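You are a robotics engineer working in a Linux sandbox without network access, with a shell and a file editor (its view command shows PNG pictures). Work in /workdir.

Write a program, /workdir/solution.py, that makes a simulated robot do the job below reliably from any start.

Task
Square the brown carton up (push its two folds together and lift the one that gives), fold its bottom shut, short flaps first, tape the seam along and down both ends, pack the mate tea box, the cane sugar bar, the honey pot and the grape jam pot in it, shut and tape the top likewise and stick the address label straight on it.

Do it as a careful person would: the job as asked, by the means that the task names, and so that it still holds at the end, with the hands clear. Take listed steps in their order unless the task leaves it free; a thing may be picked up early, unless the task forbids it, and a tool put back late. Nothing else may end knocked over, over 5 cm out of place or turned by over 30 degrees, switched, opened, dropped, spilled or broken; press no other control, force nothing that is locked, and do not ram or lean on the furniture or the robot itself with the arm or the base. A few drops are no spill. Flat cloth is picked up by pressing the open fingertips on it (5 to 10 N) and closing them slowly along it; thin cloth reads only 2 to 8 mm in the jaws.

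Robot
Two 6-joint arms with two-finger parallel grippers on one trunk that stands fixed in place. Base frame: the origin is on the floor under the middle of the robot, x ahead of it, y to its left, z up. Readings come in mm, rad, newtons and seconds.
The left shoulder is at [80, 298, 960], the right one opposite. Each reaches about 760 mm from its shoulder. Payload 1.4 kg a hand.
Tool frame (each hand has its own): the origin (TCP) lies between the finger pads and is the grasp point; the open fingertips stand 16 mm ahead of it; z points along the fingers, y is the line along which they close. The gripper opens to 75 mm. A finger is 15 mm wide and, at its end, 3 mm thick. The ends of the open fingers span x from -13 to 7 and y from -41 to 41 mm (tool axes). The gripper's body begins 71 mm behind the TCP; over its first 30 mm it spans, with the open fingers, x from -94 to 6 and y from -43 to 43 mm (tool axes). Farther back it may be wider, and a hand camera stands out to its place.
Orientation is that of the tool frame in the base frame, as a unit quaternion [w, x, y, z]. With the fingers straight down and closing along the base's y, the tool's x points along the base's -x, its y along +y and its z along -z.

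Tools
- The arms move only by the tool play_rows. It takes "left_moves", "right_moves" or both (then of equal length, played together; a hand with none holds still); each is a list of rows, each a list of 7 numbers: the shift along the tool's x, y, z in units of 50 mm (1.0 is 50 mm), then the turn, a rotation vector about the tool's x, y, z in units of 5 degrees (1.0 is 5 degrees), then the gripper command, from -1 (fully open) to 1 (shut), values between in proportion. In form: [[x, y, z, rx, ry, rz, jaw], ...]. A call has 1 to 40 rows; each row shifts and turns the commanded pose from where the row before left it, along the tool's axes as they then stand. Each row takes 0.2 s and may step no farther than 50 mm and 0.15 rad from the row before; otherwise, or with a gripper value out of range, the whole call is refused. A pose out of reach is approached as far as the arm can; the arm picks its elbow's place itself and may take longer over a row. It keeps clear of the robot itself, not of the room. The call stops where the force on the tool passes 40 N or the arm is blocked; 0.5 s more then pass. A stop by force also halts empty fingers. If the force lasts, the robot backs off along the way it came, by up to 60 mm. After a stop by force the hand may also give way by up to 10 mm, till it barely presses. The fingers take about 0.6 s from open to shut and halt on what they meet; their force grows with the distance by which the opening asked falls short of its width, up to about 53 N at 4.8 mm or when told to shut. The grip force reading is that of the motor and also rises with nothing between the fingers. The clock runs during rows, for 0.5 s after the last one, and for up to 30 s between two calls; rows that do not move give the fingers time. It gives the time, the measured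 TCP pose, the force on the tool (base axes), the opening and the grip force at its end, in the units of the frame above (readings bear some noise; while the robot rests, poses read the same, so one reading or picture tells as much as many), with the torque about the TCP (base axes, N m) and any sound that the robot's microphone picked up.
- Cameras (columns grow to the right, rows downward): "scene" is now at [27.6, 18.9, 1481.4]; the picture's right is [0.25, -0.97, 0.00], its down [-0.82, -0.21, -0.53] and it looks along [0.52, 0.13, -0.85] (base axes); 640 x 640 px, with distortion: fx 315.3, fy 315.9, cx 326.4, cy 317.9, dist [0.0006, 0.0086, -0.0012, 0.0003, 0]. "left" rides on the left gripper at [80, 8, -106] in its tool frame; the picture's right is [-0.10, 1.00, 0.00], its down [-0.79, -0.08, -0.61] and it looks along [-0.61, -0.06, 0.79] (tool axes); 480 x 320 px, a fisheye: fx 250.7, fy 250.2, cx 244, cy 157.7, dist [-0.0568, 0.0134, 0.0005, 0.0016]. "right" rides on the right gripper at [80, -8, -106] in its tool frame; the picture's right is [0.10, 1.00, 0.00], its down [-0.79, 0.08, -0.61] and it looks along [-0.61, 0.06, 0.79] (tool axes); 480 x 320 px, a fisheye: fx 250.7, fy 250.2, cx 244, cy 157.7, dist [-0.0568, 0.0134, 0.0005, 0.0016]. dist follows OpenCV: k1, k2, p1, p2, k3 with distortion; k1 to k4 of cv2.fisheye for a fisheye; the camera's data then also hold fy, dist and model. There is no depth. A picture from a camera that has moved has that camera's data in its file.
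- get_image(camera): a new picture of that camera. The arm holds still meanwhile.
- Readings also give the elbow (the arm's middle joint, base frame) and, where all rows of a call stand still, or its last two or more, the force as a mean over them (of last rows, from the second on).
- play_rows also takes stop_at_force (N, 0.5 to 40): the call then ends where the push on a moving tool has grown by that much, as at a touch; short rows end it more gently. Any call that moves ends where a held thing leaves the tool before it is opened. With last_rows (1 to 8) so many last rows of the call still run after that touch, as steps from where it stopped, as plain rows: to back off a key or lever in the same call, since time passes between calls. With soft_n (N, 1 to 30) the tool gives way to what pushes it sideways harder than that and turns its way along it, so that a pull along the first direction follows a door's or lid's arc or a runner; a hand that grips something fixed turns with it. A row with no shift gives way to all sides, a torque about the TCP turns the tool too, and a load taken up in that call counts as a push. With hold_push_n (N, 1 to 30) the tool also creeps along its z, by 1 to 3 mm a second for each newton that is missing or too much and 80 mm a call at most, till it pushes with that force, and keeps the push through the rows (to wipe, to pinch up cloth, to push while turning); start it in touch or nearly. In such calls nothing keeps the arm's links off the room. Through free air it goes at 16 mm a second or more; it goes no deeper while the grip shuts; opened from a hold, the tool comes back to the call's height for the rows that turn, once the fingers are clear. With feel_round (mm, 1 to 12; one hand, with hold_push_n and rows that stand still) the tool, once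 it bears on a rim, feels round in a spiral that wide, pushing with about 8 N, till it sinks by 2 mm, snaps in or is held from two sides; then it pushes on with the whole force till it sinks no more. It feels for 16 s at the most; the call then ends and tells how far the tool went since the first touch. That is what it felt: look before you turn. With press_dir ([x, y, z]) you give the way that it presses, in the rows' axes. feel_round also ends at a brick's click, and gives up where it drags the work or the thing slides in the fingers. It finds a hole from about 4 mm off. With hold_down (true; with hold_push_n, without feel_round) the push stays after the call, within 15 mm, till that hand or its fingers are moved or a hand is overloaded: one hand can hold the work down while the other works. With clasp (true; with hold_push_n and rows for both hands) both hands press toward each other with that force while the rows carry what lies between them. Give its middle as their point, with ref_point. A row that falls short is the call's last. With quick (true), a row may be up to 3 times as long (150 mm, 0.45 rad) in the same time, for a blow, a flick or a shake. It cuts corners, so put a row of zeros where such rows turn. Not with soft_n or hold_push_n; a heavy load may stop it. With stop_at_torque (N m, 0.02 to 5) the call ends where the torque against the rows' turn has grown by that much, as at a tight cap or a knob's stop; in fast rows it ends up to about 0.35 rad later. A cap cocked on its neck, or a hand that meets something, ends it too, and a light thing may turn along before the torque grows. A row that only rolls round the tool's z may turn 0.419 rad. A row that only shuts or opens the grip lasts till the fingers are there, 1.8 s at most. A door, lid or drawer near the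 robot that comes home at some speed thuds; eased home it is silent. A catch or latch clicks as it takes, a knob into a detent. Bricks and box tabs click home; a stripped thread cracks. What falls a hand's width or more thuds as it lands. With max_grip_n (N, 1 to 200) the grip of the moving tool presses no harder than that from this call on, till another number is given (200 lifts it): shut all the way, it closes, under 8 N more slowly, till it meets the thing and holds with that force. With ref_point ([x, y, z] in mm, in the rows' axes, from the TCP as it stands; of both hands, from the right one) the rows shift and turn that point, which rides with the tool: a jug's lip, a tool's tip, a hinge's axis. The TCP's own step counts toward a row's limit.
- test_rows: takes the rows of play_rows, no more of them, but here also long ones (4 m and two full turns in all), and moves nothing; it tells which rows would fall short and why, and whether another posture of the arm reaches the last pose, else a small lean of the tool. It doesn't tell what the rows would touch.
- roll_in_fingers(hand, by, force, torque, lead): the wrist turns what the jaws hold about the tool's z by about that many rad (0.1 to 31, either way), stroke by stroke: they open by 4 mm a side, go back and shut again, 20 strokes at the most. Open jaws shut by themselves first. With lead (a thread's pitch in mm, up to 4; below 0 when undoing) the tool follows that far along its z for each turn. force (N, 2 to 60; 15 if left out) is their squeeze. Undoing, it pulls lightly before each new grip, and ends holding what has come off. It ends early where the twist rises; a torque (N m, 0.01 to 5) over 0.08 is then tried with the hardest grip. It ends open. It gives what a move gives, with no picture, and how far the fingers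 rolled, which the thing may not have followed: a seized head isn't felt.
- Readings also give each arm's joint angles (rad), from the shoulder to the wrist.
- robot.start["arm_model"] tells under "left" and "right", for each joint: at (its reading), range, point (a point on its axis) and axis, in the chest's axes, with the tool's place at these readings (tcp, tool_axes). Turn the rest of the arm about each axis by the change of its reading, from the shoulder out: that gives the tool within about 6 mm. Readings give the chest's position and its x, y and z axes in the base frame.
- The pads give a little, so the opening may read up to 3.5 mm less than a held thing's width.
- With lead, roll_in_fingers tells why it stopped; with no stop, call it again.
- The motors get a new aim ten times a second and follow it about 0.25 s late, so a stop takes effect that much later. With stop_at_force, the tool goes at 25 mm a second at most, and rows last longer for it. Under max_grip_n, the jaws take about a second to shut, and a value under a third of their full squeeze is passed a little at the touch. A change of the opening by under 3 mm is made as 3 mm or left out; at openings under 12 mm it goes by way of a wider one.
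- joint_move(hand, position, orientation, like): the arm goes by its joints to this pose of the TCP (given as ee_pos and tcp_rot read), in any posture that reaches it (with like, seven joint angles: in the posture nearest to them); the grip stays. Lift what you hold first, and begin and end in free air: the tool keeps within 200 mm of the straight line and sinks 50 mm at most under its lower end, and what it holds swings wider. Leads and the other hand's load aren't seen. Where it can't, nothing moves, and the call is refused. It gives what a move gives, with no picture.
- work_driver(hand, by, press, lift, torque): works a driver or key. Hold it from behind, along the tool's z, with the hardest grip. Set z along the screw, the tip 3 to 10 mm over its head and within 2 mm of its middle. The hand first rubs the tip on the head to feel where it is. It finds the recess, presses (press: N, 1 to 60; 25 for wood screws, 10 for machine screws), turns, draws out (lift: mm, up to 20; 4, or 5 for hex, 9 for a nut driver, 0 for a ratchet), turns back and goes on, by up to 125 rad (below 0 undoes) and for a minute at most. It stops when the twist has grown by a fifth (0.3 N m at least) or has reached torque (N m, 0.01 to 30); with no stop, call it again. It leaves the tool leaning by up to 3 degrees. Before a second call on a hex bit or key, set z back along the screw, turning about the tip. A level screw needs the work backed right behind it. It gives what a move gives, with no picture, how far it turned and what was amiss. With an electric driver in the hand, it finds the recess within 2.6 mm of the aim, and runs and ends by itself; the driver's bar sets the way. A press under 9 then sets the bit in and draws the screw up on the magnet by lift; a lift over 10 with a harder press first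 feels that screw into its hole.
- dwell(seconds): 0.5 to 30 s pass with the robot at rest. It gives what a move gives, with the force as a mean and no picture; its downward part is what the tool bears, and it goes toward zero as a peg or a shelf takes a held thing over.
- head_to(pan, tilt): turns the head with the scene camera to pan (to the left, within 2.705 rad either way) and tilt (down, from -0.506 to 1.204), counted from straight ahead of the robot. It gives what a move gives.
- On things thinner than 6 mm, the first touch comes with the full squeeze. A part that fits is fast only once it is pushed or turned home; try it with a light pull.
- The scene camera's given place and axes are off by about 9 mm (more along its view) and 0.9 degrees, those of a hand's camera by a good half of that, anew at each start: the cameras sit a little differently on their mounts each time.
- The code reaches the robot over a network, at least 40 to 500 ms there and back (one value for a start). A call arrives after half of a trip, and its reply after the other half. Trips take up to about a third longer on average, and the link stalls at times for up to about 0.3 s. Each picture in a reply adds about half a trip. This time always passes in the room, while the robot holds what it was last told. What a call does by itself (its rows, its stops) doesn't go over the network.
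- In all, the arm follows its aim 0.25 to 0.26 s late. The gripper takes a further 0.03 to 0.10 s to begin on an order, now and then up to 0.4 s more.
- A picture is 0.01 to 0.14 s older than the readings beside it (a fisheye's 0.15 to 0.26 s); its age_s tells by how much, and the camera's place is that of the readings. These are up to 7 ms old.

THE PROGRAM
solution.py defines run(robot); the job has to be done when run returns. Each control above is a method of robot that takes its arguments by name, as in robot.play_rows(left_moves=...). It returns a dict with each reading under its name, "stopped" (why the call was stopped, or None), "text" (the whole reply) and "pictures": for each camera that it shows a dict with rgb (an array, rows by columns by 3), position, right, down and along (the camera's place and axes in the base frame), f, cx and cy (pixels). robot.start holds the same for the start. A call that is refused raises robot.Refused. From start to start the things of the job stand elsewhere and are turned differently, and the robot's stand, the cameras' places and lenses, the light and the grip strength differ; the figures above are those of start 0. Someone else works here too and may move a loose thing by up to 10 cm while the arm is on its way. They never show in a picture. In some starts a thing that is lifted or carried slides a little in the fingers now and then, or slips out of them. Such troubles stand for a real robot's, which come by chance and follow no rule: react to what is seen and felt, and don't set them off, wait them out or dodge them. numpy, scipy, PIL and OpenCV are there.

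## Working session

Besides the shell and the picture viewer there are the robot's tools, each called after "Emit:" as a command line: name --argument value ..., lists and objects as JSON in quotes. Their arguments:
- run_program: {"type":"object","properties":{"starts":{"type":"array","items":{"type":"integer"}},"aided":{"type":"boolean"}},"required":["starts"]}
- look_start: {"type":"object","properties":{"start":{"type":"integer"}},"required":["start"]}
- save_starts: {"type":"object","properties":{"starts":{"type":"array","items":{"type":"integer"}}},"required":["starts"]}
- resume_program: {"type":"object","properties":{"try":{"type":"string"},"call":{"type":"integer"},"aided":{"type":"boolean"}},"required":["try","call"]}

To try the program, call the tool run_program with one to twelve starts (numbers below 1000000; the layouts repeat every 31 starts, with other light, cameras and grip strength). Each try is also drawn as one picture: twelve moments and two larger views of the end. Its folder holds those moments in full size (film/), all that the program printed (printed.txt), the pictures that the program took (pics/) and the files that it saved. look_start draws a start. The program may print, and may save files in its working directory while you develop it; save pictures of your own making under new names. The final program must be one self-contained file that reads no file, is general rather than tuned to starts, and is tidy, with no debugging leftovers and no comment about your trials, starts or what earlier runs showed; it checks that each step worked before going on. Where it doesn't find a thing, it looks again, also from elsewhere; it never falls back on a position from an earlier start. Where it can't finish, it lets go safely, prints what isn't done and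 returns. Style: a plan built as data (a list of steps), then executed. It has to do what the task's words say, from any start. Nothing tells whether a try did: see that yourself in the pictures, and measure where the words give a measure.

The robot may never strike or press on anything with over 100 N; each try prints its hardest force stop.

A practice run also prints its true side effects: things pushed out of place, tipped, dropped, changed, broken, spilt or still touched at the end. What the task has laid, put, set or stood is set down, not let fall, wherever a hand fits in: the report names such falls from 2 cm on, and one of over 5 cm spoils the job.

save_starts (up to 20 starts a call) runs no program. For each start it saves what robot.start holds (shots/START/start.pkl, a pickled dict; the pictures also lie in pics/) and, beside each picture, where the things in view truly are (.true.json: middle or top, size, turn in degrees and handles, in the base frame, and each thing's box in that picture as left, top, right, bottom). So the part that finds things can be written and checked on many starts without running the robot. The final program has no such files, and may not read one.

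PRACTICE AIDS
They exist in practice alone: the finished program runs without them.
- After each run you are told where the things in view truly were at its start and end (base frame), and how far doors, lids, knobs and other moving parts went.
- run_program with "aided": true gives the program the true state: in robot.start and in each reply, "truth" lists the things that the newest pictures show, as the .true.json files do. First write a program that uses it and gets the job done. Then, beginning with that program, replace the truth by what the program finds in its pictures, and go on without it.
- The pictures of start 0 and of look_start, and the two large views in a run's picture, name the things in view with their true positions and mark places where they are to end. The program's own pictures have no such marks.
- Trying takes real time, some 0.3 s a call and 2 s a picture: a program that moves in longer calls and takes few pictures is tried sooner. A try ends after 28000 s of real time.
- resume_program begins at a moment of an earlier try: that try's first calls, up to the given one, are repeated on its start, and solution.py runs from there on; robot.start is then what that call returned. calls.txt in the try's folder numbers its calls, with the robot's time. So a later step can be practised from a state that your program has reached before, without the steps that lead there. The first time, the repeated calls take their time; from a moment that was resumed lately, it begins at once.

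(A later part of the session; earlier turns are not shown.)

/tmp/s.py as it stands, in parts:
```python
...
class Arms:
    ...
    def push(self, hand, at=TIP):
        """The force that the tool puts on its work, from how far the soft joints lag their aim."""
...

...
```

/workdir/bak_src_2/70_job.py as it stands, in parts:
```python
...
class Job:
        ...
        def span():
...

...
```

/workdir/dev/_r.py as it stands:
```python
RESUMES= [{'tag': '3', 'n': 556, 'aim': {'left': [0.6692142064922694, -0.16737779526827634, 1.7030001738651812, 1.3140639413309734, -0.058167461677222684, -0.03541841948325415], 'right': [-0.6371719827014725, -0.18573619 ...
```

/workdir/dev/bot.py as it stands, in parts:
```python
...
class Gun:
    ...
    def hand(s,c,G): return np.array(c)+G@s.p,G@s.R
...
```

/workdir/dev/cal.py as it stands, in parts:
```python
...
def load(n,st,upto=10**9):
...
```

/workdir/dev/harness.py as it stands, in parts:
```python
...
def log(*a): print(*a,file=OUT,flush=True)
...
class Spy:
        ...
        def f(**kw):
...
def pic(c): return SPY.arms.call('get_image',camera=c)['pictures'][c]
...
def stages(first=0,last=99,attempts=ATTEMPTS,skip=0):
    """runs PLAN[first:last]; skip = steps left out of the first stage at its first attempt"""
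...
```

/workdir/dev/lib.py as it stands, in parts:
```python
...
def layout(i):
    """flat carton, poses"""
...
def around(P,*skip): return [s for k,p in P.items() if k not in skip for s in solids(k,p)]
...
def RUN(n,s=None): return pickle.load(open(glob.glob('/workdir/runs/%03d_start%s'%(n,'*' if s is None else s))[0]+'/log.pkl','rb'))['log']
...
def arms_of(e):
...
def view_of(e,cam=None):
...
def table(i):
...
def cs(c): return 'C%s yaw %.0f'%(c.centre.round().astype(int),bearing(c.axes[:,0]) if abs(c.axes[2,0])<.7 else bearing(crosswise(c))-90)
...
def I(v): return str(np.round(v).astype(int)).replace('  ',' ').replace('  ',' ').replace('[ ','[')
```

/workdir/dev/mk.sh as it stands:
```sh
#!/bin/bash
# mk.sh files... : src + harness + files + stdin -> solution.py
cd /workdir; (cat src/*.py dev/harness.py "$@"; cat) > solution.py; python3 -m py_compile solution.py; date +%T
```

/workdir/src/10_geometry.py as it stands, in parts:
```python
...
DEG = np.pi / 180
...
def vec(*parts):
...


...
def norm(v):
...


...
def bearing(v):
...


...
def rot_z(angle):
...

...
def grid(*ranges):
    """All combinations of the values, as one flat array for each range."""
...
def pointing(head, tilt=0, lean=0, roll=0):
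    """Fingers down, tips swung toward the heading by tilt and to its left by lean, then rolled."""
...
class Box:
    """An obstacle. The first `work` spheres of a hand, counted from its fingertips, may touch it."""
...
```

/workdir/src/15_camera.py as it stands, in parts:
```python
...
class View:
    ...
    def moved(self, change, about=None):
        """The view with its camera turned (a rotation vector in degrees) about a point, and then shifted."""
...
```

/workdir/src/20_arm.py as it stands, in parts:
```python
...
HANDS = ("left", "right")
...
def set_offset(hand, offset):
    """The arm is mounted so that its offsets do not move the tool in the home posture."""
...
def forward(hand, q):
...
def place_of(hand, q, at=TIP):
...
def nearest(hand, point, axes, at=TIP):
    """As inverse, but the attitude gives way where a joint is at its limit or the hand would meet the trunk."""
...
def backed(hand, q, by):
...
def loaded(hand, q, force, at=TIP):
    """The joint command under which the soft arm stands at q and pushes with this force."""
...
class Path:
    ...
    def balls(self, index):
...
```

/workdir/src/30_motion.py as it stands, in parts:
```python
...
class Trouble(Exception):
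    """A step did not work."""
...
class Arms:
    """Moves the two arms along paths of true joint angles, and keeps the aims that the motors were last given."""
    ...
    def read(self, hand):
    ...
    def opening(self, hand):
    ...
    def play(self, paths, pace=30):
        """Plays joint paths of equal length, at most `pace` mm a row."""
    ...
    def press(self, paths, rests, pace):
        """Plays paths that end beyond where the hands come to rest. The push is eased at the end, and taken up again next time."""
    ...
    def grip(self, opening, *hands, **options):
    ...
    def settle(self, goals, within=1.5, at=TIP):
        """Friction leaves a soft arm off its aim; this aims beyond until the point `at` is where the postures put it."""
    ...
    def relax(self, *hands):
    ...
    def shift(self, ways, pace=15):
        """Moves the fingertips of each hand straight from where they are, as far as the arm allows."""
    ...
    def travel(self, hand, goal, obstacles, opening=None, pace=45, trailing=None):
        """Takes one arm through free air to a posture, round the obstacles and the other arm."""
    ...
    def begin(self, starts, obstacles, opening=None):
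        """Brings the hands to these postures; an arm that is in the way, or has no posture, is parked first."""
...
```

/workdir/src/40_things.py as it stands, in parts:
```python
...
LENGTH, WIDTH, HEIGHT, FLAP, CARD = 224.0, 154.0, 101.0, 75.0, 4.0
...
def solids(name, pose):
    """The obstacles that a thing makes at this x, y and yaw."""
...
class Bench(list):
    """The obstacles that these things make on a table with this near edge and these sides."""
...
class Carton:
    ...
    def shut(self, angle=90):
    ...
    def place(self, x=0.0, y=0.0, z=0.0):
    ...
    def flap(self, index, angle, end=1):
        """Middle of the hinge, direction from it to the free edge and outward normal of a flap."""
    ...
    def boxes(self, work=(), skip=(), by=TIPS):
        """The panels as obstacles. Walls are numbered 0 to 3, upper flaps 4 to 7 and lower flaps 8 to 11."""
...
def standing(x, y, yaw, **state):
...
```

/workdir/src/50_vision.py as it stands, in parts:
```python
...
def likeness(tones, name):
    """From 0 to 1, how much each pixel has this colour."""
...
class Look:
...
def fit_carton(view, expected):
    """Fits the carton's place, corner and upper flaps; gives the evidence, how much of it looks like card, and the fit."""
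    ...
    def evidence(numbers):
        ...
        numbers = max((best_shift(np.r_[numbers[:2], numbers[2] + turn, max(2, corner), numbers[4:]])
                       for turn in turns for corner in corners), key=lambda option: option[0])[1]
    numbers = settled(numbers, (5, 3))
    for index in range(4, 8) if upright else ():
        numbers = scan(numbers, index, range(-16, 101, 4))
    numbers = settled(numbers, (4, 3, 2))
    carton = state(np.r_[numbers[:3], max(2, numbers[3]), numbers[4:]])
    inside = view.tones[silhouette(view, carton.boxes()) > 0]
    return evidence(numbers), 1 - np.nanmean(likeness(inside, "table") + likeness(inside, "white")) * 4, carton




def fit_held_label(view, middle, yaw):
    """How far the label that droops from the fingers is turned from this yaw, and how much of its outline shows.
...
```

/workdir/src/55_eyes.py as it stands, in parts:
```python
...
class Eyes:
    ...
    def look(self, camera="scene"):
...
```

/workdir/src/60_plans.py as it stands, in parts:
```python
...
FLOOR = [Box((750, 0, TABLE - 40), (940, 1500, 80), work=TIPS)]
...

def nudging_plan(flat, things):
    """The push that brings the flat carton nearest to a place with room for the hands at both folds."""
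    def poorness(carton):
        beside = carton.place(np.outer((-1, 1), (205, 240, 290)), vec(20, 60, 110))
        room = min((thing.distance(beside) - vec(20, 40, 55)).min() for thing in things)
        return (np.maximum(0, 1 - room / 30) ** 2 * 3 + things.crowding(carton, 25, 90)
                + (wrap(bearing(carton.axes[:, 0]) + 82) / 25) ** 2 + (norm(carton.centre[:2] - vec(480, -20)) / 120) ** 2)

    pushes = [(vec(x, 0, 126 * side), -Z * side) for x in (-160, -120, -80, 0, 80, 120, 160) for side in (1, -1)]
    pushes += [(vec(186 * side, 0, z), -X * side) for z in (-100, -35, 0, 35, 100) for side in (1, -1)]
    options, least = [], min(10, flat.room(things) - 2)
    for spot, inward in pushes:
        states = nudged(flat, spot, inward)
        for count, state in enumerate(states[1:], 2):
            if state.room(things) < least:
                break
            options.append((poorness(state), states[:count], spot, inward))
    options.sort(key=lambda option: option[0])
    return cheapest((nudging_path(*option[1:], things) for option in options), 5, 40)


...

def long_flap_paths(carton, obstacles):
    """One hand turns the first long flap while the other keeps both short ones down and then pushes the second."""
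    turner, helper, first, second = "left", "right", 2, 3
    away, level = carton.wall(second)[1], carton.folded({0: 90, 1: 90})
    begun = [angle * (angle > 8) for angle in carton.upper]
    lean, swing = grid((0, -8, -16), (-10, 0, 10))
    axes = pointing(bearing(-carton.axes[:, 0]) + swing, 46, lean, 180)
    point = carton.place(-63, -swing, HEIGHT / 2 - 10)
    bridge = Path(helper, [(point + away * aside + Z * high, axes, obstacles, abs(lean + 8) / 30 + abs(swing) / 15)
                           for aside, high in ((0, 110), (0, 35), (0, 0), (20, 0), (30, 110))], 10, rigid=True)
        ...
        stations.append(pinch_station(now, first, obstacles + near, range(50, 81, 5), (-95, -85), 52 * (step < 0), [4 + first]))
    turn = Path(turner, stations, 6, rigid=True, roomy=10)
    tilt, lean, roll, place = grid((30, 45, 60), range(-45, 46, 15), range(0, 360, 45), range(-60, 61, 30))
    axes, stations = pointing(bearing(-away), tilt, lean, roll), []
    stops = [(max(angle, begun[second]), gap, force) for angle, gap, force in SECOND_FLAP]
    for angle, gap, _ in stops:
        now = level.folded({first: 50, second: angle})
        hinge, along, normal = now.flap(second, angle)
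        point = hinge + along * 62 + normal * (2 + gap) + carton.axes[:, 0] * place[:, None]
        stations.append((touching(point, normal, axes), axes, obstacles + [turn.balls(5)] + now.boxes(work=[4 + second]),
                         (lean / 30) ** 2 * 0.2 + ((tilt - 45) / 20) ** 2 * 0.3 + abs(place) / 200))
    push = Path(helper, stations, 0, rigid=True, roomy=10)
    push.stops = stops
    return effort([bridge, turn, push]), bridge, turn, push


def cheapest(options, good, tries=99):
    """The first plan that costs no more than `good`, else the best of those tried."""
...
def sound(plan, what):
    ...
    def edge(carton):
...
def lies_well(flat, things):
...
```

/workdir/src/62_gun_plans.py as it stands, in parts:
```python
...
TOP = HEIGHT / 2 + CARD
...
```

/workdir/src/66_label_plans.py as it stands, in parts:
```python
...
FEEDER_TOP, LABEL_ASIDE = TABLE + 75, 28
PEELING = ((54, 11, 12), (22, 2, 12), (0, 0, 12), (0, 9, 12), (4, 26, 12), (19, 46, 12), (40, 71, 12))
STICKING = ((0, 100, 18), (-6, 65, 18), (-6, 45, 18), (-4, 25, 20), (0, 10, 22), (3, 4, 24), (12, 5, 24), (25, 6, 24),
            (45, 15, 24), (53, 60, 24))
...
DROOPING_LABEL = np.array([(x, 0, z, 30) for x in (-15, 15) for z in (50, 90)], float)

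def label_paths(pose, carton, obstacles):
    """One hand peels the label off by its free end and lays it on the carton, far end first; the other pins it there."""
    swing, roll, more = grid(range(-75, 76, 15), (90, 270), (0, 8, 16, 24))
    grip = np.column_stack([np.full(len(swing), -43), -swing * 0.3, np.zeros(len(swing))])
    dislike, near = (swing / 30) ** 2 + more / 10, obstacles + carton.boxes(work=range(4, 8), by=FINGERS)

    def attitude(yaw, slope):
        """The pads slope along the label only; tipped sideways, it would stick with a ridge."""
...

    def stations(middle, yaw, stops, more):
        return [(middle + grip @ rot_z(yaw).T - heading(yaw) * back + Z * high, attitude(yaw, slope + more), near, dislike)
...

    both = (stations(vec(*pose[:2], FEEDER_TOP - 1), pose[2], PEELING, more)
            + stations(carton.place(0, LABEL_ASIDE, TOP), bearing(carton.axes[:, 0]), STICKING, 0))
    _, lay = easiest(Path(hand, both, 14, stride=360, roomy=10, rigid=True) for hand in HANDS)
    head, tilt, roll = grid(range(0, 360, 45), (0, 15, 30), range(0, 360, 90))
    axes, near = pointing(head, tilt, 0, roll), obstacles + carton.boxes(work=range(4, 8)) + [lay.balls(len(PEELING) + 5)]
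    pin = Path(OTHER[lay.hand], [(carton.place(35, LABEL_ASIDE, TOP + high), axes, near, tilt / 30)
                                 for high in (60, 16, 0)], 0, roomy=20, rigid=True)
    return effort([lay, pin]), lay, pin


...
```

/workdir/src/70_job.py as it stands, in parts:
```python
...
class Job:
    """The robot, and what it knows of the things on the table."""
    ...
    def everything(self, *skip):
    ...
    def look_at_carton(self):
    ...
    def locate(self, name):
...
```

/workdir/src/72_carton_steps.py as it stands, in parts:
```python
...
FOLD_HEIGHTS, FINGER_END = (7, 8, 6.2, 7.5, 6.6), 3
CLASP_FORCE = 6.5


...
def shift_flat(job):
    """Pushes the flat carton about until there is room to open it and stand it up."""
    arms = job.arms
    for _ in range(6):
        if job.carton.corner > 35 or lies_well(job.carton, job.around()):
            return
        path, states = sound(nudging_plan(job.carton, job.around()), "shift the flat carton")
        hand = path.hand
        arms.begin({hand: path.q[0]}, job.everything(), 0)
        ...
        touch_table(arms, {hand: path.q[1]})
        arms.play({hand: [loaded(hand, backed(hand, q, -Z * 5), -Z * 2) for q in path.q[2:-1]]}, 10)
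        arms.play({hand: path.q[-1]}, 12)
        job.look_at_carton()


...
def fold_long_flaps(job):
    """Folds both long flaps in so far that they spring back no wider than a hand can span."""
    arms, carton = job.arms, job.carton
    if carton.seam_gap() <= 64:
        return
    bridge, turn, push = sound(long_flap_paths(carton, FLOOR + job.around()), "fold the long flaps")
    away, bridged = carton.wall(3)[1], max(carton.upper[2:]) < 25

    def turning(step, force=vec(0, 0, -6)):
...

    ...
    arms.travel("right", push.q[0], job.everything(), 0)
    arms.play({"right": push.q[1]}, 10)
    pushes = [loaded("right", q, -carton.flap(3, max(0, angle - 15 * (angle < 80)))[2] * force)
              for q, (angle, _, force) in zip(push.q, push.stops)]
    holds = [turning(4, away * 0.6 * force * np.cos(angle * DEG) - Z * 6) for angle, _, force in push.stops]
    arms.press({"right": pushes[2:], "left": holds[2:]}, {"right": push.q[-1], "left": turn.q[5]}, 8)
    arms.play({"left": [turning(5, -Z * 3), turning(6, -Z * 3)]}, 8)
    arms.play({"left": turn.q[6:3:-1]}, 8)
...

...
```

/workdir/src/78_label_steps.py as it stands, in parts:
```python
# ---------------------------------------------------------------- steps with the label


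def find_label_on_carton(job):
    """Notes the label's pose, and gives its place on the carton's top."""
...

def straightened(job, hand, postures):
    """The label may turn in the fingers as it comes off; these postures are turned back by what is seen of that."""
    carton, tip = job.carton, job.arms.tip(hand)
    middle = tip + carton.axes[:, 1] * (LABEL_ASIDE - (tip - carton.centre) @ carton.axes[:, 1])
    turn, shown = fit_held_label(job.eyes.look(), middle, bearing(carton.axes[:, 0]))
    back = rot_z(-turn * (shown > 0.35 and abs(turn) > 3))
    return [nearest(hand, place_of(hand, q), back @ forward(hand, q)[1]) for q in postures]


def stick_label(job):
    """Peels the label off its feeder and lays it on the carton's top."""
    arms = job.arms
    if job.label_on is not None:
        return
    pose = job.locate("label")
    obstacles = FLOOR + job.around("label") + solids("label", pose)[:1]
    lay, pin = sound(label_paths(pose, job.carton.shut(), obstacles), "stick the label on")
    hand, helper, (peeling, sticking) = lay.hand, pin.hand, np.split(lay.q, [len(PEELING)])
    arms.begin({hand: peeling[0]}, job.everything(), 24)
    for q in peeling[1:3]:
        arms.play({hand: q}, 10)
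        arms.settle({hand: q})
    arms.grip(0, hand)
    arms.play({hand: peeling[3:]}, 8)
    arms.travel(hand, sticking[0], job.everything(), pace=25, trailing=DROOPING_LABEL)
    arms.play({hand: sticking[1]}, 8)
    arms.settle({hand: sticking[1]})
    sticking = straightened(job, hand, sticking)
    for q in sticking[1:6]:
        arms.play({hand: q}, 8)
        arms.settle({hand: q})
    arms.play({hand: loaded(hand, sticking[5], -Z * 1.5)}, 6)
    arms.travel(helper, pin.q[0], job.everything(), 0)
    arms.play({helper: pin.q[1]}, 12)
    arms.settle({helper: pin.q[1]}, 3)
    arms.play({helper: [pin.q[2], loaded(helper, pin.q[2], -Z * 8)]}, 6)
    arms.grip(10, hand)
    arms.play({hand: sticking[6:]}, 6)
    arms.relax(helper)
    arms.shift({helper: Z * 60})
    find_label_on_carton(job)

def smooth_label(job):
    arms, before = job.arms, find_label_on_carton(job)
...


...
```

```bash
cd /workdir; python3 - <<'EOF'
def sub(f,a,b):
    t=open('src/'+f).read(); assert t.count(a)==1,(f,a); open('src/'+f,'w').write(t.replace(a,b))
# long flaps
sub('60_plans.py','''def long_flap_paths(carton, obstacles):
    """One hand turns the first long flap while the other keeps both short ones down and then pushes the second."""''',
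'''def long_flap_paths(carton, obstacles, inset=26):
    """One hand turns the first long flap while the other keeps both short ones down and then pushes the second.

    The fingertips creep up that one as they push, so they begin `inset` below its edge."""''')
sub('60_plans.py','''        point = hinge + along * 62 + normal''','''        point = hinge + along * (FLAP - np.interp(angle, (12, 70), (inset, 13))) + normal''')
sub('72_carton_steps.py','''sound(long_flap_paths(carton, FLOOR + job.around()), "fold''','''sound(long_flap_paths(carton, FLOOR + job.around(), 26 + 8 * (job.attempt % 2)), "fold''')
# nudging
sub('60_plans.py','''def nudging_plan(flat, things):
    """The push that brings the flat carton nearest to a place with room for the hands at both folds."""''',
'''def nudging_plan(flat, things, skip):
    """The push that brings the flat carton nearest to a place with room for the hands at both folds, but for the `skip` best."""''')
sub('60_plans.py','''for option in options), 5, 40)''','''for option in options[skip:]), 5, 40)''')
sub('72_carton_steps.py','''    arms = job.arms
    for _ in range(6):
        if job.carton.corner > 35 or lies_well(job.carton, job.around()):
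            return
        path, states = sound(nudging_plan(job.carton, job.around()), "shift the flat carton")
''','''    arms, stuck = job.arms, 0
    for _ in range(6):
        if job.carton.corner > 35 or lies_well(job.carton, job.around()):
            return
        path, states = sound(nudging_plan(job.carton, job.around(), 3 * stuck), "shift the flat carton")
''')
sub('72_carton_steps.py','''        arms.play({hand: [loaded(hand, backed(hand, q, -Z * 5), -Z * 2) for q in path.q[2:-1]]}, 10)
        arms.play({hand: path.q[-1]}, 12)
''','''        for q in path.q[2:-1]:
            arms.play({hand: loaded(hand, backed(hand, q, -Z * 5), -Z * 2)}, 10)
            if norm(arms.tip(hand) - place_of(hand, q)) > 40:
                stuck += 1
                arms.relax(hand)
                arms.shift({hand: Z * 40})
                break
        else:
            arms.play({hand: path.q[-1]}, 12)
''')
# label
sub('50_vision.py','''    return evidence(numbers), 1 - np.nanmean(likeness(inside, "table") + likeness(inside, "white")) * 4, carton''',
'''    foreign = likeness(inside, "table") + likeness(inside, "white") * (min(expected.upper) < 80)
    return evidence(numbers), 1 - np.nanmean(foreign) * 4, carton''')
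sub('66_label_plans.py','''PEELING = ((54, 11, 12), (22, 2, 12), (0, 0, 12),''','''PEELING = ((54, 8, 12), (22, -2, 12), (0, 0, 12),''')
sub('66_label_plans.py','''def label_paths(pose, carton, obstacles):
    """One hand peels the label off by its free end and lays it on the carton, far end first; the other pins it there."""''',
'''def label_paths(pose, carton, obstacles, berth):
    """One hand peels the label off by its free end and lays it on the carton, far end first; the other pins it there.

    At the feeder it gives the carton this berth."""''')
sub('66_label_plans.py','''    def stations(middle, yaw, stops, more):''','''    def stations(middle, yaw, stops, more, near):''')
sub('66_label_plans.py','''    both = (stations(vec(*pose[:2], FEEDER_TOP - 1), pose[2], PEELING, more)
            + stations(carton.place(0, LABEL_ASIDE, TOP), bearing(carton.axes[:, 0]), STICKING, 0))''',
'''    wide = Box(carton.centre, vec(LENGTH, WIDTH, HEIGHT) + CARD + 2 * berth, carton.axes)
    both = (stations(vec(*pose[:2], FEEDER_TOP - 1), pose[2], PEELING, more, obstacles + [wide])
            + stations(carton.place(0, LABEL_ASIDE, TOP), bearing(carton.axes[:, 0]), STICKING, 0, near))''')
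sub('66_label_plans.py','''    axes, near = pointing(head, tilt, 0, roll), obstacles + carton.boxes(work=range(4, 8)) + [lay.balls(len(PEELING) + 5)]
''','''    axes, near = pointing(head, tilt, 0, roll), obstacles + carton.boxes(work=range(4, 8)) + [lay.balls(k) for k in (-5, -2, -1)]
''')
sub('66_label_plans.py','''for high in (60, 16, 0)], 0, roomy=20, rigid=True)''','''for high in (60, 16, 0)], 0, roomy=26, rigid=True)''')
t=open('src/78_label_steps.py').read()
a=t.index('def straightened'); b=t.index('def smooth_label')
t=t[:a]+'''def straightened(job, hand, postures):
    """The label may turn in the fingers as it comes off; these postures are turned back by what is seen of that."""
    carton, tip = job.carton, job.arms.tip(hand)
    middle = tip + carton.axes[:, 1] * (LABEL_ASIDE - (tip - carton.centre) @ carton.axes[:, 1])
    turn, shown = fit_held_label(job.eyes.look(), middle, bearing(carton.axes[:, 0]))
    if shown < 0.15 and job.arms.opening(hand) < 0.1:
        raise Trouble("the fingers missed the label")
    back = rot_z(-turn * (shown > 0.35 and abs(turn) > 3))
    return [nearest(hand, place_of(hand, q), back @ forward(hand, q)[1]) for q in postures]


def followed(hand, postures, before, after):
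    """The postures that keep their place on the carton, which has moved."""
    turn = after.axes @ before.axes.T
    return [nearest(hand, after.centre + turn @ (place_of(hand, q) - before.centre), turn @ forward(hand, q)[1]) for q in postures]


def peel_label(job, hand, postures):
    """The lower finger has to pass under the label's free end, so the hand is kept low on its way in."""
    arms = job.arms
    above, before, there = (backed(hand, q, Z * PINCH_HEIGHTS[job.attempt]) for q in postures[:3])
    arms.begin({hand: above}, job.everything(), 34)
    arms.play({hand: before}, 10)
    arms.settle({hand: before})
    arms.play({hand: backed(hand, there, -Z * 3)}, 8)
    arms.settle({hand: there})
    arms.grip(0, hand)
    arms.play({hand: postures[3:]}, 8)


def stick_label(job):
    """Peels the label off its feeder and lays it on the carton's top."""
    arms = job.arms
    with suppress(Trouble):
        if job.attempt:
            find_label_on_carton(job)
    if job.label_on is not None:
        return
    carton, pose = job.look_at_carton().shut(), job.locate("label")
    obstacles = FLOOR + job.around("label") + solids("label", pose)[:1]
    lay, pin = sound(cheapest((label_paths(pose, carton, obstacles, berth) for berth in (12, 6, 0)), 12), "stick the label on")
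    hand, helper, (peeling, sticking) = lay.hand, pin.hand, np.split(lay.q, [len(PEELING)])
    peel_label(job, hand, peeling)
    job.carton = job.eyes.carton([carton]).shut()
    sticking, pinning = followed(hand, sticking, carton, job.carton), followed(helper, pin.q, carton, job.carton)
    arms.travel(hand, sticking[0], job.everything(), pace=25, trailing=DROOPING_LABEL)
    arms.play({hand: sticking[1]}, 8)
    arms.settle({hand: sticking[1]})
    sticking = straightened(job, hand, sticking)
    for q in sticking[1:6]:
        arms.play({hand: q}, 8)
        arms.settle({hand: q})
    arms.play({hand: loaded(hand, sticking[5], -Z * 1.5)}, 6)
    arms.travel(helper, pinning[0], job.everything(), 0)
    arms.play({helper: pinning[1]}, 12)
    arms.settle({helper: pinning[1]}, 3)
    arms.play({helper: [pinning[2], loaded(helper, pinning[2], -Z * 8)]}, 6)
    arms.grip(10, hand)
    with suppress(FellShort):
        arms.play({hand: sticking[6:]}, 6)
    arms.relax(helper)
    arms.shift({helper: Z * 60})
    find_label_on_carton(job)


'''+t[b:]
t=t.replace('''steps with the label

''','''steps with the label

PINCH_HEIGHTS = (0, -4, 3, -7, 0)
''',1)
open('src/78_label_steps.py','w').write(t)
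EOF
head -12 src/78_label_steps.py; cat > /tmp/c.py <<'EOF'
exec(open('/workdir/dev/lib.py').read())
import sys
if sys.argv[1]=='0':
    for n,s,k in ((117,146,183),(117,146,464),(117,140,396),(117,137,445)):
        e=[e for e in RUN(n,s) if e['n']<=k][-1]; a,ey,d=arms_of(e); job=Job(a,ey)
        for k in ('poses','table','carton','packed'): setattr(job,k,d[k])
        for inset in (13,26,34):
            c,b,t,p=long_flap_paths(job.carton,FLOOR+job.around(),inset); print(s,inset,round(c,1),round(p.strain,1),[int(x[p.picks[0]]) for x in grid((30, 45, 60), range(-45, 46, 15), range(0, 360, 45), range(-60, 61, 30))])
    e=[e for e in RUN(117,134) if e['n']==571][0]; v,a,d=view_of(e); print(fit_carton(v,d['carton'])[:2])
    for s,k in ((132,608),(134,528),(125,564)):
      e=[e for e in RUN(117,s) if e['n']==k][0]; v,a,d=view_of(e); r=fit_carton(v,d['carton'].shut()); print(s,r[:2],cs(r[2]),cs(d['carton']))
for i in range(int(sys.argv[1]),31,2):
    flat,P=layout(i); o=''
    for h in HANDS: set_offset(h,np.zeros(6))
    things=Bench({k:v for k,v in P.items() if k in('gun','leaflet')},*table(i))
    for yaw,x,y in ((-28,450,-20),(-36,450,-42)):
        c=standing(x,y,yaw,lower=[90]*4).shut()
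        for berth in (12,6,0):
            cost,lay,pin=label_paths(P['label'],c,FLOOR+things+solids('label',P['label'])[:1],berth)
            if cost<=12: break
        o+=' | b%d %.1f %.1f %s %s'%(berth,cost,pin.strain,lay.hand[0],[int(x[lay.picks[0]]) for x in grid(range(-75, 76, 15), (90, 270), (0, 8, 16, 24))])
    if 'l [0, 270, 0] | b12' not in o or not o.endswith('[0, 270, 0]'): print(i,I(P['label']),o)
EOF
(OMP_NUM_THREADS=1 python3 /tmp/c.py 0 > /tmp/c0.txt 2>&1 & OMP_NUM_THREADS=1 python3 /tmp/c.py 1 > /tmp/c1.txt 2>&1; wait); cat /tmp/c0.txt /tmp/c1.txt
```

```text
# ---------------------------------------------------------------- steps with the label

PINCH_HEIGHTS = (0, -4, 3, -7, 0)

def find_label_on_carton(job):
    """Notes the label's pose, and gives its place on the carton's top."""
    job.park()
    view = job.eyes.look()
    carton = job.carton = fit_carton(view, job.carton)[2].shut()
    pose, shown = STUCK_LABEL.find(view, carton.centre[:2] - 90, carton.centre[:2] + 90)
    if shown < 0.3:
        raise Trouble("the label is not on the carton")
146 13 1.0 0.0 [45, 0, 0, 0]
146 26 1.4 0.4 [45, 0, 270, 0]
146 34 1.4 0.4 [45, 0, 270, 0]
146 13 2.7 0.0 [45, 0, 0, 0]
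146 26 3.1 0.4 [45, 0, 270, 0]
146 34 3.1 0.4 [45, 0, 270, 0]
140 13 2.1 0.0 [45, 0, 0, 0]
140 26 2.5 0.4 [45, 0, 270, 0]
140 34 2.5 0.4 [45, 0, 270, 0]
137 13 0.9 0.0 [45, 0, 0, 0]
137 26 1.3 0.4 [45, 0, 270, 0]
137 34 1.3 0.4 [45, 0, 90, 0]
(np.float64(103.87998162944736), np.float32(0.962657))
132 (np.float64(80.91837490564879), np.float32(0.9759748)) C[476 -32 792] yaw -37 C[450 -22 792] yaw -28
134 (np.float64(34.33332972354553), np.float32(0.95980334)) C[450 -42 792] yaw -37 C[449 -41 792] yaw -37
125 (np.float64(38.1081685338246), np.float32(0.9237354)) C[453 -44 792] yaw -34 C[452 -43 792] yaw -35
2 [400 320 -3]  | b12 6.8 0.6 l [-15, 270, 24] | b12 6.8 0.6 l [-15, 270, 24]
4 [486 195 22]  | b12 4.9 0.6 l [-30, 90, 16] | b12 3.6 0.6 l [-15, 90, 8]
8 [565 160 0]  | b12 4.2 0.6 l [-30, 90, 8] | b12 5.4 0.6 l [-15, 270, 8]
10 [599 282 17]  | b12 2.8 0.6 l [0, 90, 0] | b12 2.8 0.6 l [0, 90, 0]
14 [632 295 -4]  | b12 4.4 0.6 l [-15, 270, 0] | b12 4.4 0.6 l [-15, 270, 0]
16 [664 235 34]  | b12 4.3 0.6 l [0, 90, 16] | b12 5.1 0.6 l [-30, 90, 0]
20 [678 271 12]  | b12 2.7 0.6 l [0, 90, 0] | b12 2.7 0.6 l [0, 90, 0]
22 [636 203 -2]  | b12 2.8 0.6 l [0, 90, 0] | b12 2.8 0.6 l [0, 90, 0]
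24 [701 140 -31]  | b12 2.7 0.6 l [0, 270, 0] | b12 2.7 0.6 l [0, 90, 0]
28 [717 323 33]  | b12 2.7 0.6 l [0, 270, 0] | b12 2.7 0.6 l [0, 90, 0]
1 [577 238 9]  | b12 5.0 0.6 l [0, 90, 8] | b12 3.5 0.6 l [0, 90, 8]
3 [520 316 -7]  | b12 4.5 0.6 r [45, 270, 0] | b12 5.5 1.0 r [45, 270, 0]
5 [689 104 9]  | b12 5.9 0.6 l [-15, 270, 16] | b12 5.9 0.6 l [-15, 270, 16]
7 [602 209 1]  | b12 3.6 0.6 l [0, 90, 8] | b12 3.5 0.6 l [0, 90, 8]
11 [570 227 6]  | b12 3.7 0.6 l [-15, 90, 8] | b12 3.5 0.6 l [0, 90, 8]
13 [405 239 -22]  | b12 6.7 0.6 l [-15, 270, 24] | b12 6.7 0.6 l [-15, 270, 24]
17 [688 361 22]  | b12 2.7 0.6 l [0, 90, 0] | b12 2.7 0.6 l [0, 90, 0]
21 [558 197 7]  | b12 5.9 0.6 l [-15, 270, 16] | b12 3.7 0.6 l [-15, 90, 8]
23 [565 360 0]  | b12 3.6 0.6 l [0, 270, 8] | b12 3.6 0.6 l [0, 270, 8]
25 [609 285 29]  | b12 2.8 0.6 l [-15, 90, 0] | b12 3.6 0.6 l [0, 270, 0]
29 [582 163 -24]  | b12 4.3 0.6 l [-15, 270, 0] | b12 4.3 0.6 l [-15, 270, 0]
```

```bash
cd /workdir; python3 - <<'EOF'
def sub(f,a,b):
    t=open('src/'+f).read(); assert t.count(a)==1,(f,a); open('src/'+f,'w').write(t.replace(a,b))
sub('78_label_steps.py','''-7, 0)

def find''','''-7, 0)


def find''')
sub('78_label_steps.py','''    with suppress(Trouble):
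        if job.attempt:
            find''','''    if job.attempt:
        with suppress(Trouble):
            find''')
EOF
cat dev/res.py; grep "fold_short_flaps done" runs/116_start17/out.txt runs/117_start146/out.txt; grep -n "^ *18[2-4]\b" runs/117_start146/calls.txt | cut -c1-100
```

```text
#!/usr/bin/env python3
"""res.py try call [try call ...] -> python source restoring the commanded state"""
import sys,pickle,glob,numpy as np
out=[]
for name,call in zip(sys.argv[1::2],sys.argv[2::2]):
    n,*st=name.split('_'); t=glob.glob(f'/workdir/runs/{int(n):03d}_'+('start'+st[0] if st else '*'))[0]; L=pickle.load(open(t+'/log.pkl','rb'))
    e=[x for x in L['log'] if x['n']==int(call)][0]
    out.append(dict(tag=t.split('start')[-1],n=e['n'],aim={h:v.tolist() for h,v in e['aim'].items()},asked={h:float(v) for h,v in e['asked'].items()},reply=e['reply'],T=e['T'],snap=e.get('snap')))
print('RESUMES=',repr(out))
runs/116_start17/out.txt:== #171 fold_short_flaps done t=324 cpu 4
runs/116_start17/out.txt:== #456 fold_short_flaps done t=937 cpu 4
runs/117_start146/out.txt:== #183 fold_short_flaps done t=361 cpu 6
runs/117_start146/out.txt:== #464 fold_short_flaps done t=995 cpu 9
182:182 361.5 s play_rows
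183:183 361.6 s get_image
184:184 372.0 s play_rows
```

```bash
cd /workdir; python3 dev/res.py 117_146 183 116_17 171 > dev/_r.py; cat > dev/_f.py <<'EOF'
_send=Arms.send
def _s(self,aims,**o):
    names=[f.name for f in traceback.extract_stack()]
    if 'fold_long_flaps' in names and 'press' in names and 'right' in aims and len(aims['right'])>12:
        c=JOB.carton; n=len(aims['right'])
        for a in range(0,n,5):
            _send(self,{h:v[a:a+5] for h,v in aims.items()},**o); pic('scene')
            log('#%d push r%s F%s flap %s'%(SPY.n,I((self.tip('right')-c.place(0,0,HEIGHT/2))@c.axes),I(self.push('right')@c.axes),[ (k[13:],v.get('angle',v.get('turned_to'))) for k,v in SPY.T.items() if 'front bottom' in k or 'back bottom' in k]))
    else: _send(self,aims,**o)
EOF
python3 - <<'EOF'
exec(open('/workdir/dev/_r.py').read().replace('np.float64','float').replace('array(','('))  if 0 else None
import pickle
L=pickle.load(open('/workdir/runs/117_start146/log.pkl','rb'))['log']
e=[x for x in L if x['n']==183][0]; print(e['T']['brown carton front bottom flap'])
EOF
dev/mk.sh dev/_r.py <<'EOF'
def main(a): stages(4,5,attempts=2,skip=2)
EOF
```

```text
00:00:41Traceback (most recent call last):
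  File "<stdin>", line 4, in <module>
KeyError: 'brown carton front bottom flap'
```

Emit:
resume_program --try "117_start146" --call 183 --aided true

```text
start 146: the program ran to its end; ended at 492 s after 39 calls; force stops 0; side effects: none; picture: runs/118_start146/film.png
truly, at the start (base frame, mm): mate tea box middle [398.0, 176.0, 761.0], turned -141.0 degrees; brown carton inside top [494.0, -1.0, 818.0], turned -119.0 degrees; cane sugar bar middle [526.0, 342.0, 758.0], turned -47.0 degrees; honey pot middle [386.0, -330.0, 763.0], turned 79.0 degrees; grape jam pot middle [526.0, -347.0, 763.0], turned -152.0 degrees; address label middle [636.0, 203.0, 815.0], turned -92.0 degrees; brown carton back bottom flap middle [383.0, -111.0, 751.0], turned to 0.0 degrees (shut 90.0, open 0.0); brown carton back wall middle [461.0, -154.0, 751.0], turned to 178.0 degrees (shut 90.0, open 0.0); brown carton left bottom flap middle [475.0, 49.0, 748.0], turned to 0.0 degrees (shut 90.0, open 0.0); brown carton front bottom flap middle [455.0, 20.0, 742.0], turned to 0.0 degrees (shut 90.0, open 0.0); brown carton back top flap middle [539.0, -196.0, 751.0], turned to 0.0 degrees (shut 90.0, open 0.0); brown carton left wall middle [550.0, 8.0, 748.0], turned to 2.0 degrees (shut 90.0, open 0.0); label feeder middle [662.0, 202.0, 777.0], turned -92.0 degrees; brown carton front top flap middle [611.0, -65.0, 742.0], turned to 0.0 degrees (shut 90.0, open 0.0); brown carton left top flap middle [624.0, -32.0, 748.0], turned to 0.0 degrees (shut 90.0, open 0.0)
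truly, at the end (base frame, mm): brown carton middle [420.0, -32.0, 866.0], turned -54.0 degrees; mate tea box middle [378.0, 328.0, 761.0], turned -175.0 degrees; brown carton inside top [482.0, 14.0, 911.0], turned -54.0 degrees; cane sugar bar middle [526.0, 342.0, 758.0], turned -47.0 degrees; honey pot middle [431.0, -420.0, 763.0], turned 44.0 degrees; grape jam pot middle [602.0, -395.0, 763.0], turned -171.0 degrees; address label middle [636.0, 203.0, 815.0], turned -92.0 degrees; red tape gun middle [524.0, -530.0, 769.0], turned 41.0 degrees; brown carton left wall middle [418.0, 101.0, 866.0], turned to 87.6 degrees (shut 90.0, open 0.0); brown carton left bottom flap middle [439.0, 70.0, 918.0], turned to 82.4 degrees (shut 90.0, open 0.0); brown carton front bottom flap middle [421.0, -31.0, 955.0], turned to 1.3 degrees (shut 90.0, open 0.0)
truly, parts that move: brown carton back bottom flap turns from 90 (shut) to 0 (open) degrees: 0 at the start, -4.8 to 68.9 on the way, 36.5 at the end; brown carton back wall turns from 90 (shut) to 0 (open) degrees: 178 at the start, 45 to 178 on the way, 92.4 at the end; brown carton left bottom flap turns from 90 (shut) to 0 (open) degrees: 0 at the start, -0.6 to 142.7 on the way, 82.4 at the end; brown carton front bottom flap turns from 90 (shut) to 0 (open) degrees: 0 at the start, -4 to 1.5 on the way, 1.3 at the end; brown carton back top flap turns from 90 (shut) to 0 (open) degrees: 0 at the start, -0.1 to 6.3 on the way, 0.8 at the end; brown carton left wall turns from 90 (shut) to 0 (open) degrees: 2 at the start, 2 to 135 on the way, 87.6 at the end; brown carton front top flap turns from 90 (shut) to 0 (open) degrees: 0 at the start, -6.2 to 3 on the way, 0 at the end; brown carton left top flap turns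 from 90 (shut) to 0 (open) degrees: 0 at the start, 0 to 5.9 on the way, 0.3 at the end
Trouble fold the bottom shut a long flap stands open
Trouble fold the bottom shut a long flap stands open
```

```bash
cd /workdir; cat runs/118_*/out.txt | cut -c1-150; cat > /tmp/rel.py <<'EOF'
exec(open('/workdir/dev/lib.py').read())
import sys
def rel(n,s,first,last,hands=HANDS):
    L=RUN(n,s); c=None
    for e in L:
        if first<=e['n']<=last and e['name']!='get_image':
            a,ey,d=arms_of(e); c=c or d['carton']; r=a.reply; o='#%d'%e['n']
            for h in hands:
                o+=' | %s%s F%s w%.1f'%(h[0],I((a.tip(h)-c.place(0,0,HEIGHT/2))@c.axes),I(a.push(h)@c.axes),r[h+'_gripper_width'])
            print(o,r.get('heard',''),(r.get('stopped') or '')[:40])
rel(*map(int,sys.argv[1:]))
EOF
OMP_NUM_THREADS=1 python3 /tmp/rel.py 118 146 0 999 | sed -n 8,16p
```

```text
#203 LOOK 324/0.78 238/0.52 C[472   1 868] yaw -57 up [ 0  0 57] corner 89 U[-2 81 38 -1] L[0 0 0 0] ERR [2 3 1] -1 1 [-90  -2   3  -2] 
#203 TROUBLE fold the bottom shut: a long flap stands open [('succeeds', 2792), ('fold_long_flaps', 2157)]
#204 LOOK 332/0.96 C[472   1 868] yaw -57 up [ 0  0 57] corner 89 U[91 80 38  0] L[0 0 0 0] ERR [2 3 1] -1 1 [ 3 -3  3 -2] 
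#205 find tea scene [374 331   5] 0.84 [-4  3  0]
#205 find sugar scene [523 346 133] 0.94 [-3  4  0]
#205 find honey scene [429 -421    0] 0.92 [-2 -1  0]
#205 find jam scene [598 -394    0] 0.76 [-4  1  0]
#205 find label scene [634 207  -2] 0.86 [-2  4  0]
#205 find gun scene [543 -499   38] 0.49 [4  5 -3]
== #205 take_stock_again done t=431 cpu 3
#222 LOOK 319/0.80 326/0.96 C[485  14 868] yaw -54 up [ 0  0 57] corner 89 U[90 81 39  1] L[0 0 0 0] ERR [1 3 1] -0 1 [ 2 -2  2 -1] 
#222 TROUBLE fold the bottom shut: a long flap stands open [('succeeds', 2792), ('fold_long_flaps', 2157)]
GAVE UP fold the bottom shut
#191 | l[-92 37 32] F[3 2 -6] w2.6 | r[-61 -28 98] F[-1 1 0] w9.0  
#192 | l[-92 37 31] F[3 3 -6] w2.6 | r[-1 -111 49] F[0 -1 2] w0.0  
#193 | l[-92 37 31] F[3 2 -6] w2.6 | r[-2 -90 49] F[0 0 0] w0.0  
#194 | l[-105 57 29] F[1 -4 -5] w2.6 | r[3 -37 -6] F[1 9 -11] w0.0  
#195 | l[-106 50 15] F[0 -6 -1] w2.6 | r[2 -35 -6] F[1 8 -10] w0.0  
#196 | l[-104 65 37] F[-1 -6 1] w2.6 | r[2 -35 -6] F[1 8 -10] w0.0  
#197 | l[-95 52 38] F[-3 -4 1] w2.6 | r[-2 -41 112] F[0 -2 2] w0.0  
#198 | l[-95 53 38] F[0 0 0] w2.6 | r[-2 -41 112] F[0 -2 2] w0.0  
#199 | l[-94 53 38] F[0 0 0] w25.6 | r[-2 -41 112] F[0 -2 2] w0.0  
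```

```bash
cd /workdir; python3 - <<'EOF'
def sub(f,a,b):
    t=open('src/'+f).read(); assert t.count(a)==1,(f,a); open('src/'+f,'w').write(t.replace(a,b))
sub('60_plans.py','''def long_flap_paths(carton, obstacles, inset=26):
    """One hand turns the first long flap while the other keeps both short ones down and then pushes the second.

    The fingertips creep up that one as they push, so they begin `inset` below its edge."""''','''def long_flap_paths(carton, obstacles):
    """One hand turns the first long flap while the other keeps both short ones down and then pushes the second."""''')
sub('60_plans.py','''along * (FLAP - np.interp(angle, (12, 70), (inset, 13))) + normal''','''along * 62 + normal''')
sub('72_carton_steps.py',''', 26 + 8 * (job.attempt % 2)), "fold''','''), "fold''')
sub('72_carton_steps.py','''    arms.play({"right": push.q[1]}, 10)
    pushes = [loaded("right", q, -carton.flap(3, max(0, angle - 15 * (angle < 80)))[2] * force)
              for q, (angle, _, force) in zip(push.q, push.stops)]
    holds = [turning(4, away * 0.6 * force * np.cos(angle * DEG) - Z * 6) for angle, _, force in push.stops]
    arms.press({"right": pushes[2:], "left": holds[2:]}, {"right": push.q[-1], "left": turn.q[5]}, 8)
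''','''    track = [backed("right", q, -Z * PUSH_INSETS[job.attempt] * (angle < 30)) for q, (angle, _, _) in zip(push.q, push.stops)]
    arms.play({"right": track[1]}, 10)
    arms.settle({"right": track[1]}, 2.5)
    arms.play({"right": track[2:4]}, 6)
    pushes = [loaded("right", q, -carton.flap(3, max(0, angle - 15 * (angle < 80)))[2] * force)
              for q, (angle, _, force) in zip(track, push.stops)]
    holds = [turning(4, away * 0.75 * force * np.cos(angle * DEG) - Z * 6) for angle, _, force in push.stops]
    arms.press({"right": pushes[3:], "left": holds[3:]}, {"right": push.q[-1], "left": turn.q[5]}, 8)
''')
sub('72_carton_steps.py','''CLASP_FORCE = 6.5
''','''PUSH_INSETS = (2, 6, 0, 9, 4)
CLASP_FORCE = 6.5
''')
sub('72_carton_steps.py','''    """Folds both long flaps in so far that they spring back no wider than a hand can span."""''','''    """Folds both long flaps in so far that they spring back no wider than a hand can span.

    The second is pushed just under its edge. It is touched before the push builds up, which would lift a free fingertip."""''')
EOF
cat > dev/_f.py <<'EOF'
_send=Arms.send
def _s(self,aims,**o):
    names=[f.name for f in traceback.extract_stack()]
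    if 'fold_long_flaps' in names and 'press' in names and 'right' in aims and len(aims['right'])>12:
        c=JOB.carton; n=len(aims['right'])
        for a in range(0,n,3):
            _send(self,{h:v[a:a+3] for h,v in aims.items()},**o)
    else: _send(self,aims,**o)
Arms.send=_s
EOF
dev/mk.sh dev/_r.py dev/_f.py <<'EOF'
def main(a): stages(4,5,attempts=1,skip=2)
EOF
```

```text
00:15:35
```

Emit:
resume_program --try "117_start146" --call 183 --aided true

```text
start 146: the program ran to its end; ended at 433 s after 29 calls; force stops 0; side effects: none; picture: runs/119_start146/film.png
truly, at the start (base frame, mm): mate tea box middle [398.0, 176.0, 761.0], turned -141.0 degrees; brown carton inside top [494.0, -1.0, 818.0], turned -119.0 degrees; cane sugar bar middle [526.0, 342.0, 758.0], turned -47.0 degrees; honey pot middle [386.0, -330.0, 763.0], turned 79.0 degrees; grape jam pot middle [526.0, -347.0, 763.0], turned -152.0 degrees; address label middle [636.0, 203.0, 815.0], turned -92.0 degrees; brown carton back bottom flap middle [383.0, -111.0, 751.0], turned to 0.0 degrees (shut 90.0, open 0.0); brown carton back wall middle [461.0, -154.0, 751.0], turned to 178.0 degrees (shut 90.0, open 0.0); brown carton left bottom flap middle [475.0, 49.0, 748.0], turned to 0.0 degrees (shut 90.0, open 0.0); brown carton front bottom flap middle [455.0, 20.0, 742.0], turned to 0.0 degrees (shut 90.0, open 0.0); brown carton back top flap middle [539.0, -196.0, 751.0], turned to 0.0 degrees (shut 90.0, open 0.0); brown carton left wall middle [550.0, 8.0, 748.0], turned to 2.0 degrees (shut 90.0, open 0.0); label feeder middle [662.0, 202.0, 777.0], turned -92.0 degrees; brown carton front top flap middle [611.0, -65.0, 742.0], turned to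 0.0 degrees (shut 90.0, open 0.0); brown carton left top flap middle [624.0, -32.0, 748.0], turned to 0.0 degrees (shut 90.0, open 0.0)
truly, at the end (base frame, mm): brown carton middle [391.0, -54.0, 866.0], turned -60.0 degrees; mate tea box middle [378.0, 328.0, 761.0], turned -175.0 degrees; cane sugar bar middle [526.0, 342.0, 758.0], turned -47.0 degrees; honey pot middle [431.0, -420.0, 763.0], turned 44.0 degrees; grape jam pot middle [602.0, -395.0, 763.0], turned -171.0 degrees; address label middle [636.0, 203.0, 815.0], turned -92.0 degrees; red tape gun middle [524.0, -530.0, 769.0], turned 41.0 degrees; brown carton left wall middle [401.0, 81.0, 866.0], turned to 89.5 degrees (shut 90.0, open 0.0); brown carton left bottom flap middle [420.0, 47.0, 915.0], turned to 87.2 degrees (shut 90.0, open 0.0); brown carton front bottom flap middle [415.0, -40.0, 943.0], turned to 47.8 degrees (shut 90.0, open 0.0)
truly, parts that move: brown carton back bottom flap turns from 90 (shut) to 0 (open) degrees: 0 at the start, -1.5 to 67.8 on the way, 34.8 at the end; brown carton back wall turns from 90 (shut) to 0 (open) degrees: 178 at the start, 89.7 to 178 on the way, 90.5 at the end; brown carton left bottom flap turns from 90 (shut) to 0 (open) degrees: 0 at the start, 0 to 106.4 on the way, 87.2 at the end; brown carton front bottom flap turns from 90 (shut) to 0 (open) degrees: 0 at the start, -1.5 to 84.5 on the way, 47.8 at the end; brown carton back top flap turns from 90 (shut) to 0 (open) degrees: 0 at the start, 0 to 2.6 on the way, 0.2 at the end; brown carton left wall turns from 90 (shut) to 0 (open) degrees: 2 at the start, 2 to 90.3 on the way, 89.5 at the end; brown carton front top flap turns from 90 (shut) to 0 (open) degrees: 0 at the start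, 0 to 2.5 on the way, 0.6 at the end; brown carton left top flap turns from 90 (shut) to 0 (open) degrees: 0 at the start, 0 to 0.3 on the way, 0.3 at the end
```

```bash
cd /workdir; cat runs/119_*/out.txt | cut -c1-150; OMP_NUM_THREADS=1 python3 /tmp/rel.py 119 146 192 999 | head -22
```

```text
#212 LOOK 354/0.97 344/0.93 C[455 -14 868] yaw -60 up [ 0  0 57] corner 90 U[86 87 34 46] L[0 0 0 0] ERR [-3  2  1] -0 0 [-1  0 -1 -2] 
== #212 fold_long_flaps done t=433 cpu 7
FINISHED
#192 | l[-92 37 31] F[3 2 -6] w2.6 | r[-2 -114 64] F[0 1 0] w0.0  
#193 | l[-92 37 31] F[3 2 -6] w2.6 | r[-2 -94 60] F[0 1 -1] w0.0  
#194 | l[-92 37 31] F[3 2 -6] w2.6 | r[-1 -72 59] F[0 1 0] w0.0  
#195 | l[-92 35 31] F[3 0 -7] w2.6 | r[-1 -66 65] F[0 3 0] w0.0  
#196 | l[-91 34 30] F[3 -3 -7] w2.6 | r[-2 -54 75] F[0 4 0] w0.0  
#197 | l[-91 35 30] F[2 -3 -7] w2.6 | r[-2 -42 72] F[0 6 -2] w0.0  
#198 | l[-91 36 30] F[0 -3 -6] w2.6 | r[-3 -30 66] F[0 6 -5] w0.0  
#199 | l[-91 37 30] F[1 -2 -6] w2.6 | r[-4 -17 56] F[0 5 -6] w0.0  
#200 | l[-92 37 30] F[0 -1 -6] w2.6 | r[-5 -8 45] F[0 4 -7] w0.0  
#201 | l[-92 37 30] F[1 0 -6] w2.6 | r[-6 -6 36] F[0 3 -8] w0.0  
#202 | l[-93 38 29] F[1 0 -6] w2.6 | r[-7 -8 22] F[0 1 -8] w0.0  
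#203 | l[-93 38 30] F[1 1 -6] w2.6 | r[-7 -8 14] F[1 0 -7] w0.0  
#204 | l[-90 28 16] F[0 0 -2] w2.6 | r[-5 -11 12] F[0 0 -7] w0.0  
#205 | l[-89 41 39] F[-1 -1 0] w2.6 | r[-4 -14 9] F[0 1 -7] w0.0  
#206 | l[-89 42 39] F[-1 -1 0] w2.6 | r[-2 -39 117] F[1 0 1] w0.0  
#207 | l[-89 41 39] F[0 0 0] w2.6 | r[-2 -39 117] F[1 0 1] w0.0  
#208 | l[-89 41 39] F[0 0 0] w25.6 | r[-2 -39 117] F[1 0 1] w0.0  
#209 | l[-122 18 81] F[-2 -1 1] w25.6 | r[-2 -39 117] F[1 0 1] w0.0  
#210 | l[-122 18 81] F[-2 -1 1] w25.6 | r[292 -371 114] F[0 0 -1] w0.0  
#211 | l[-485 43 111] F[0 0 0] w25.6 | r[292 -371 114] F[0 0 -1] w0.0  
```

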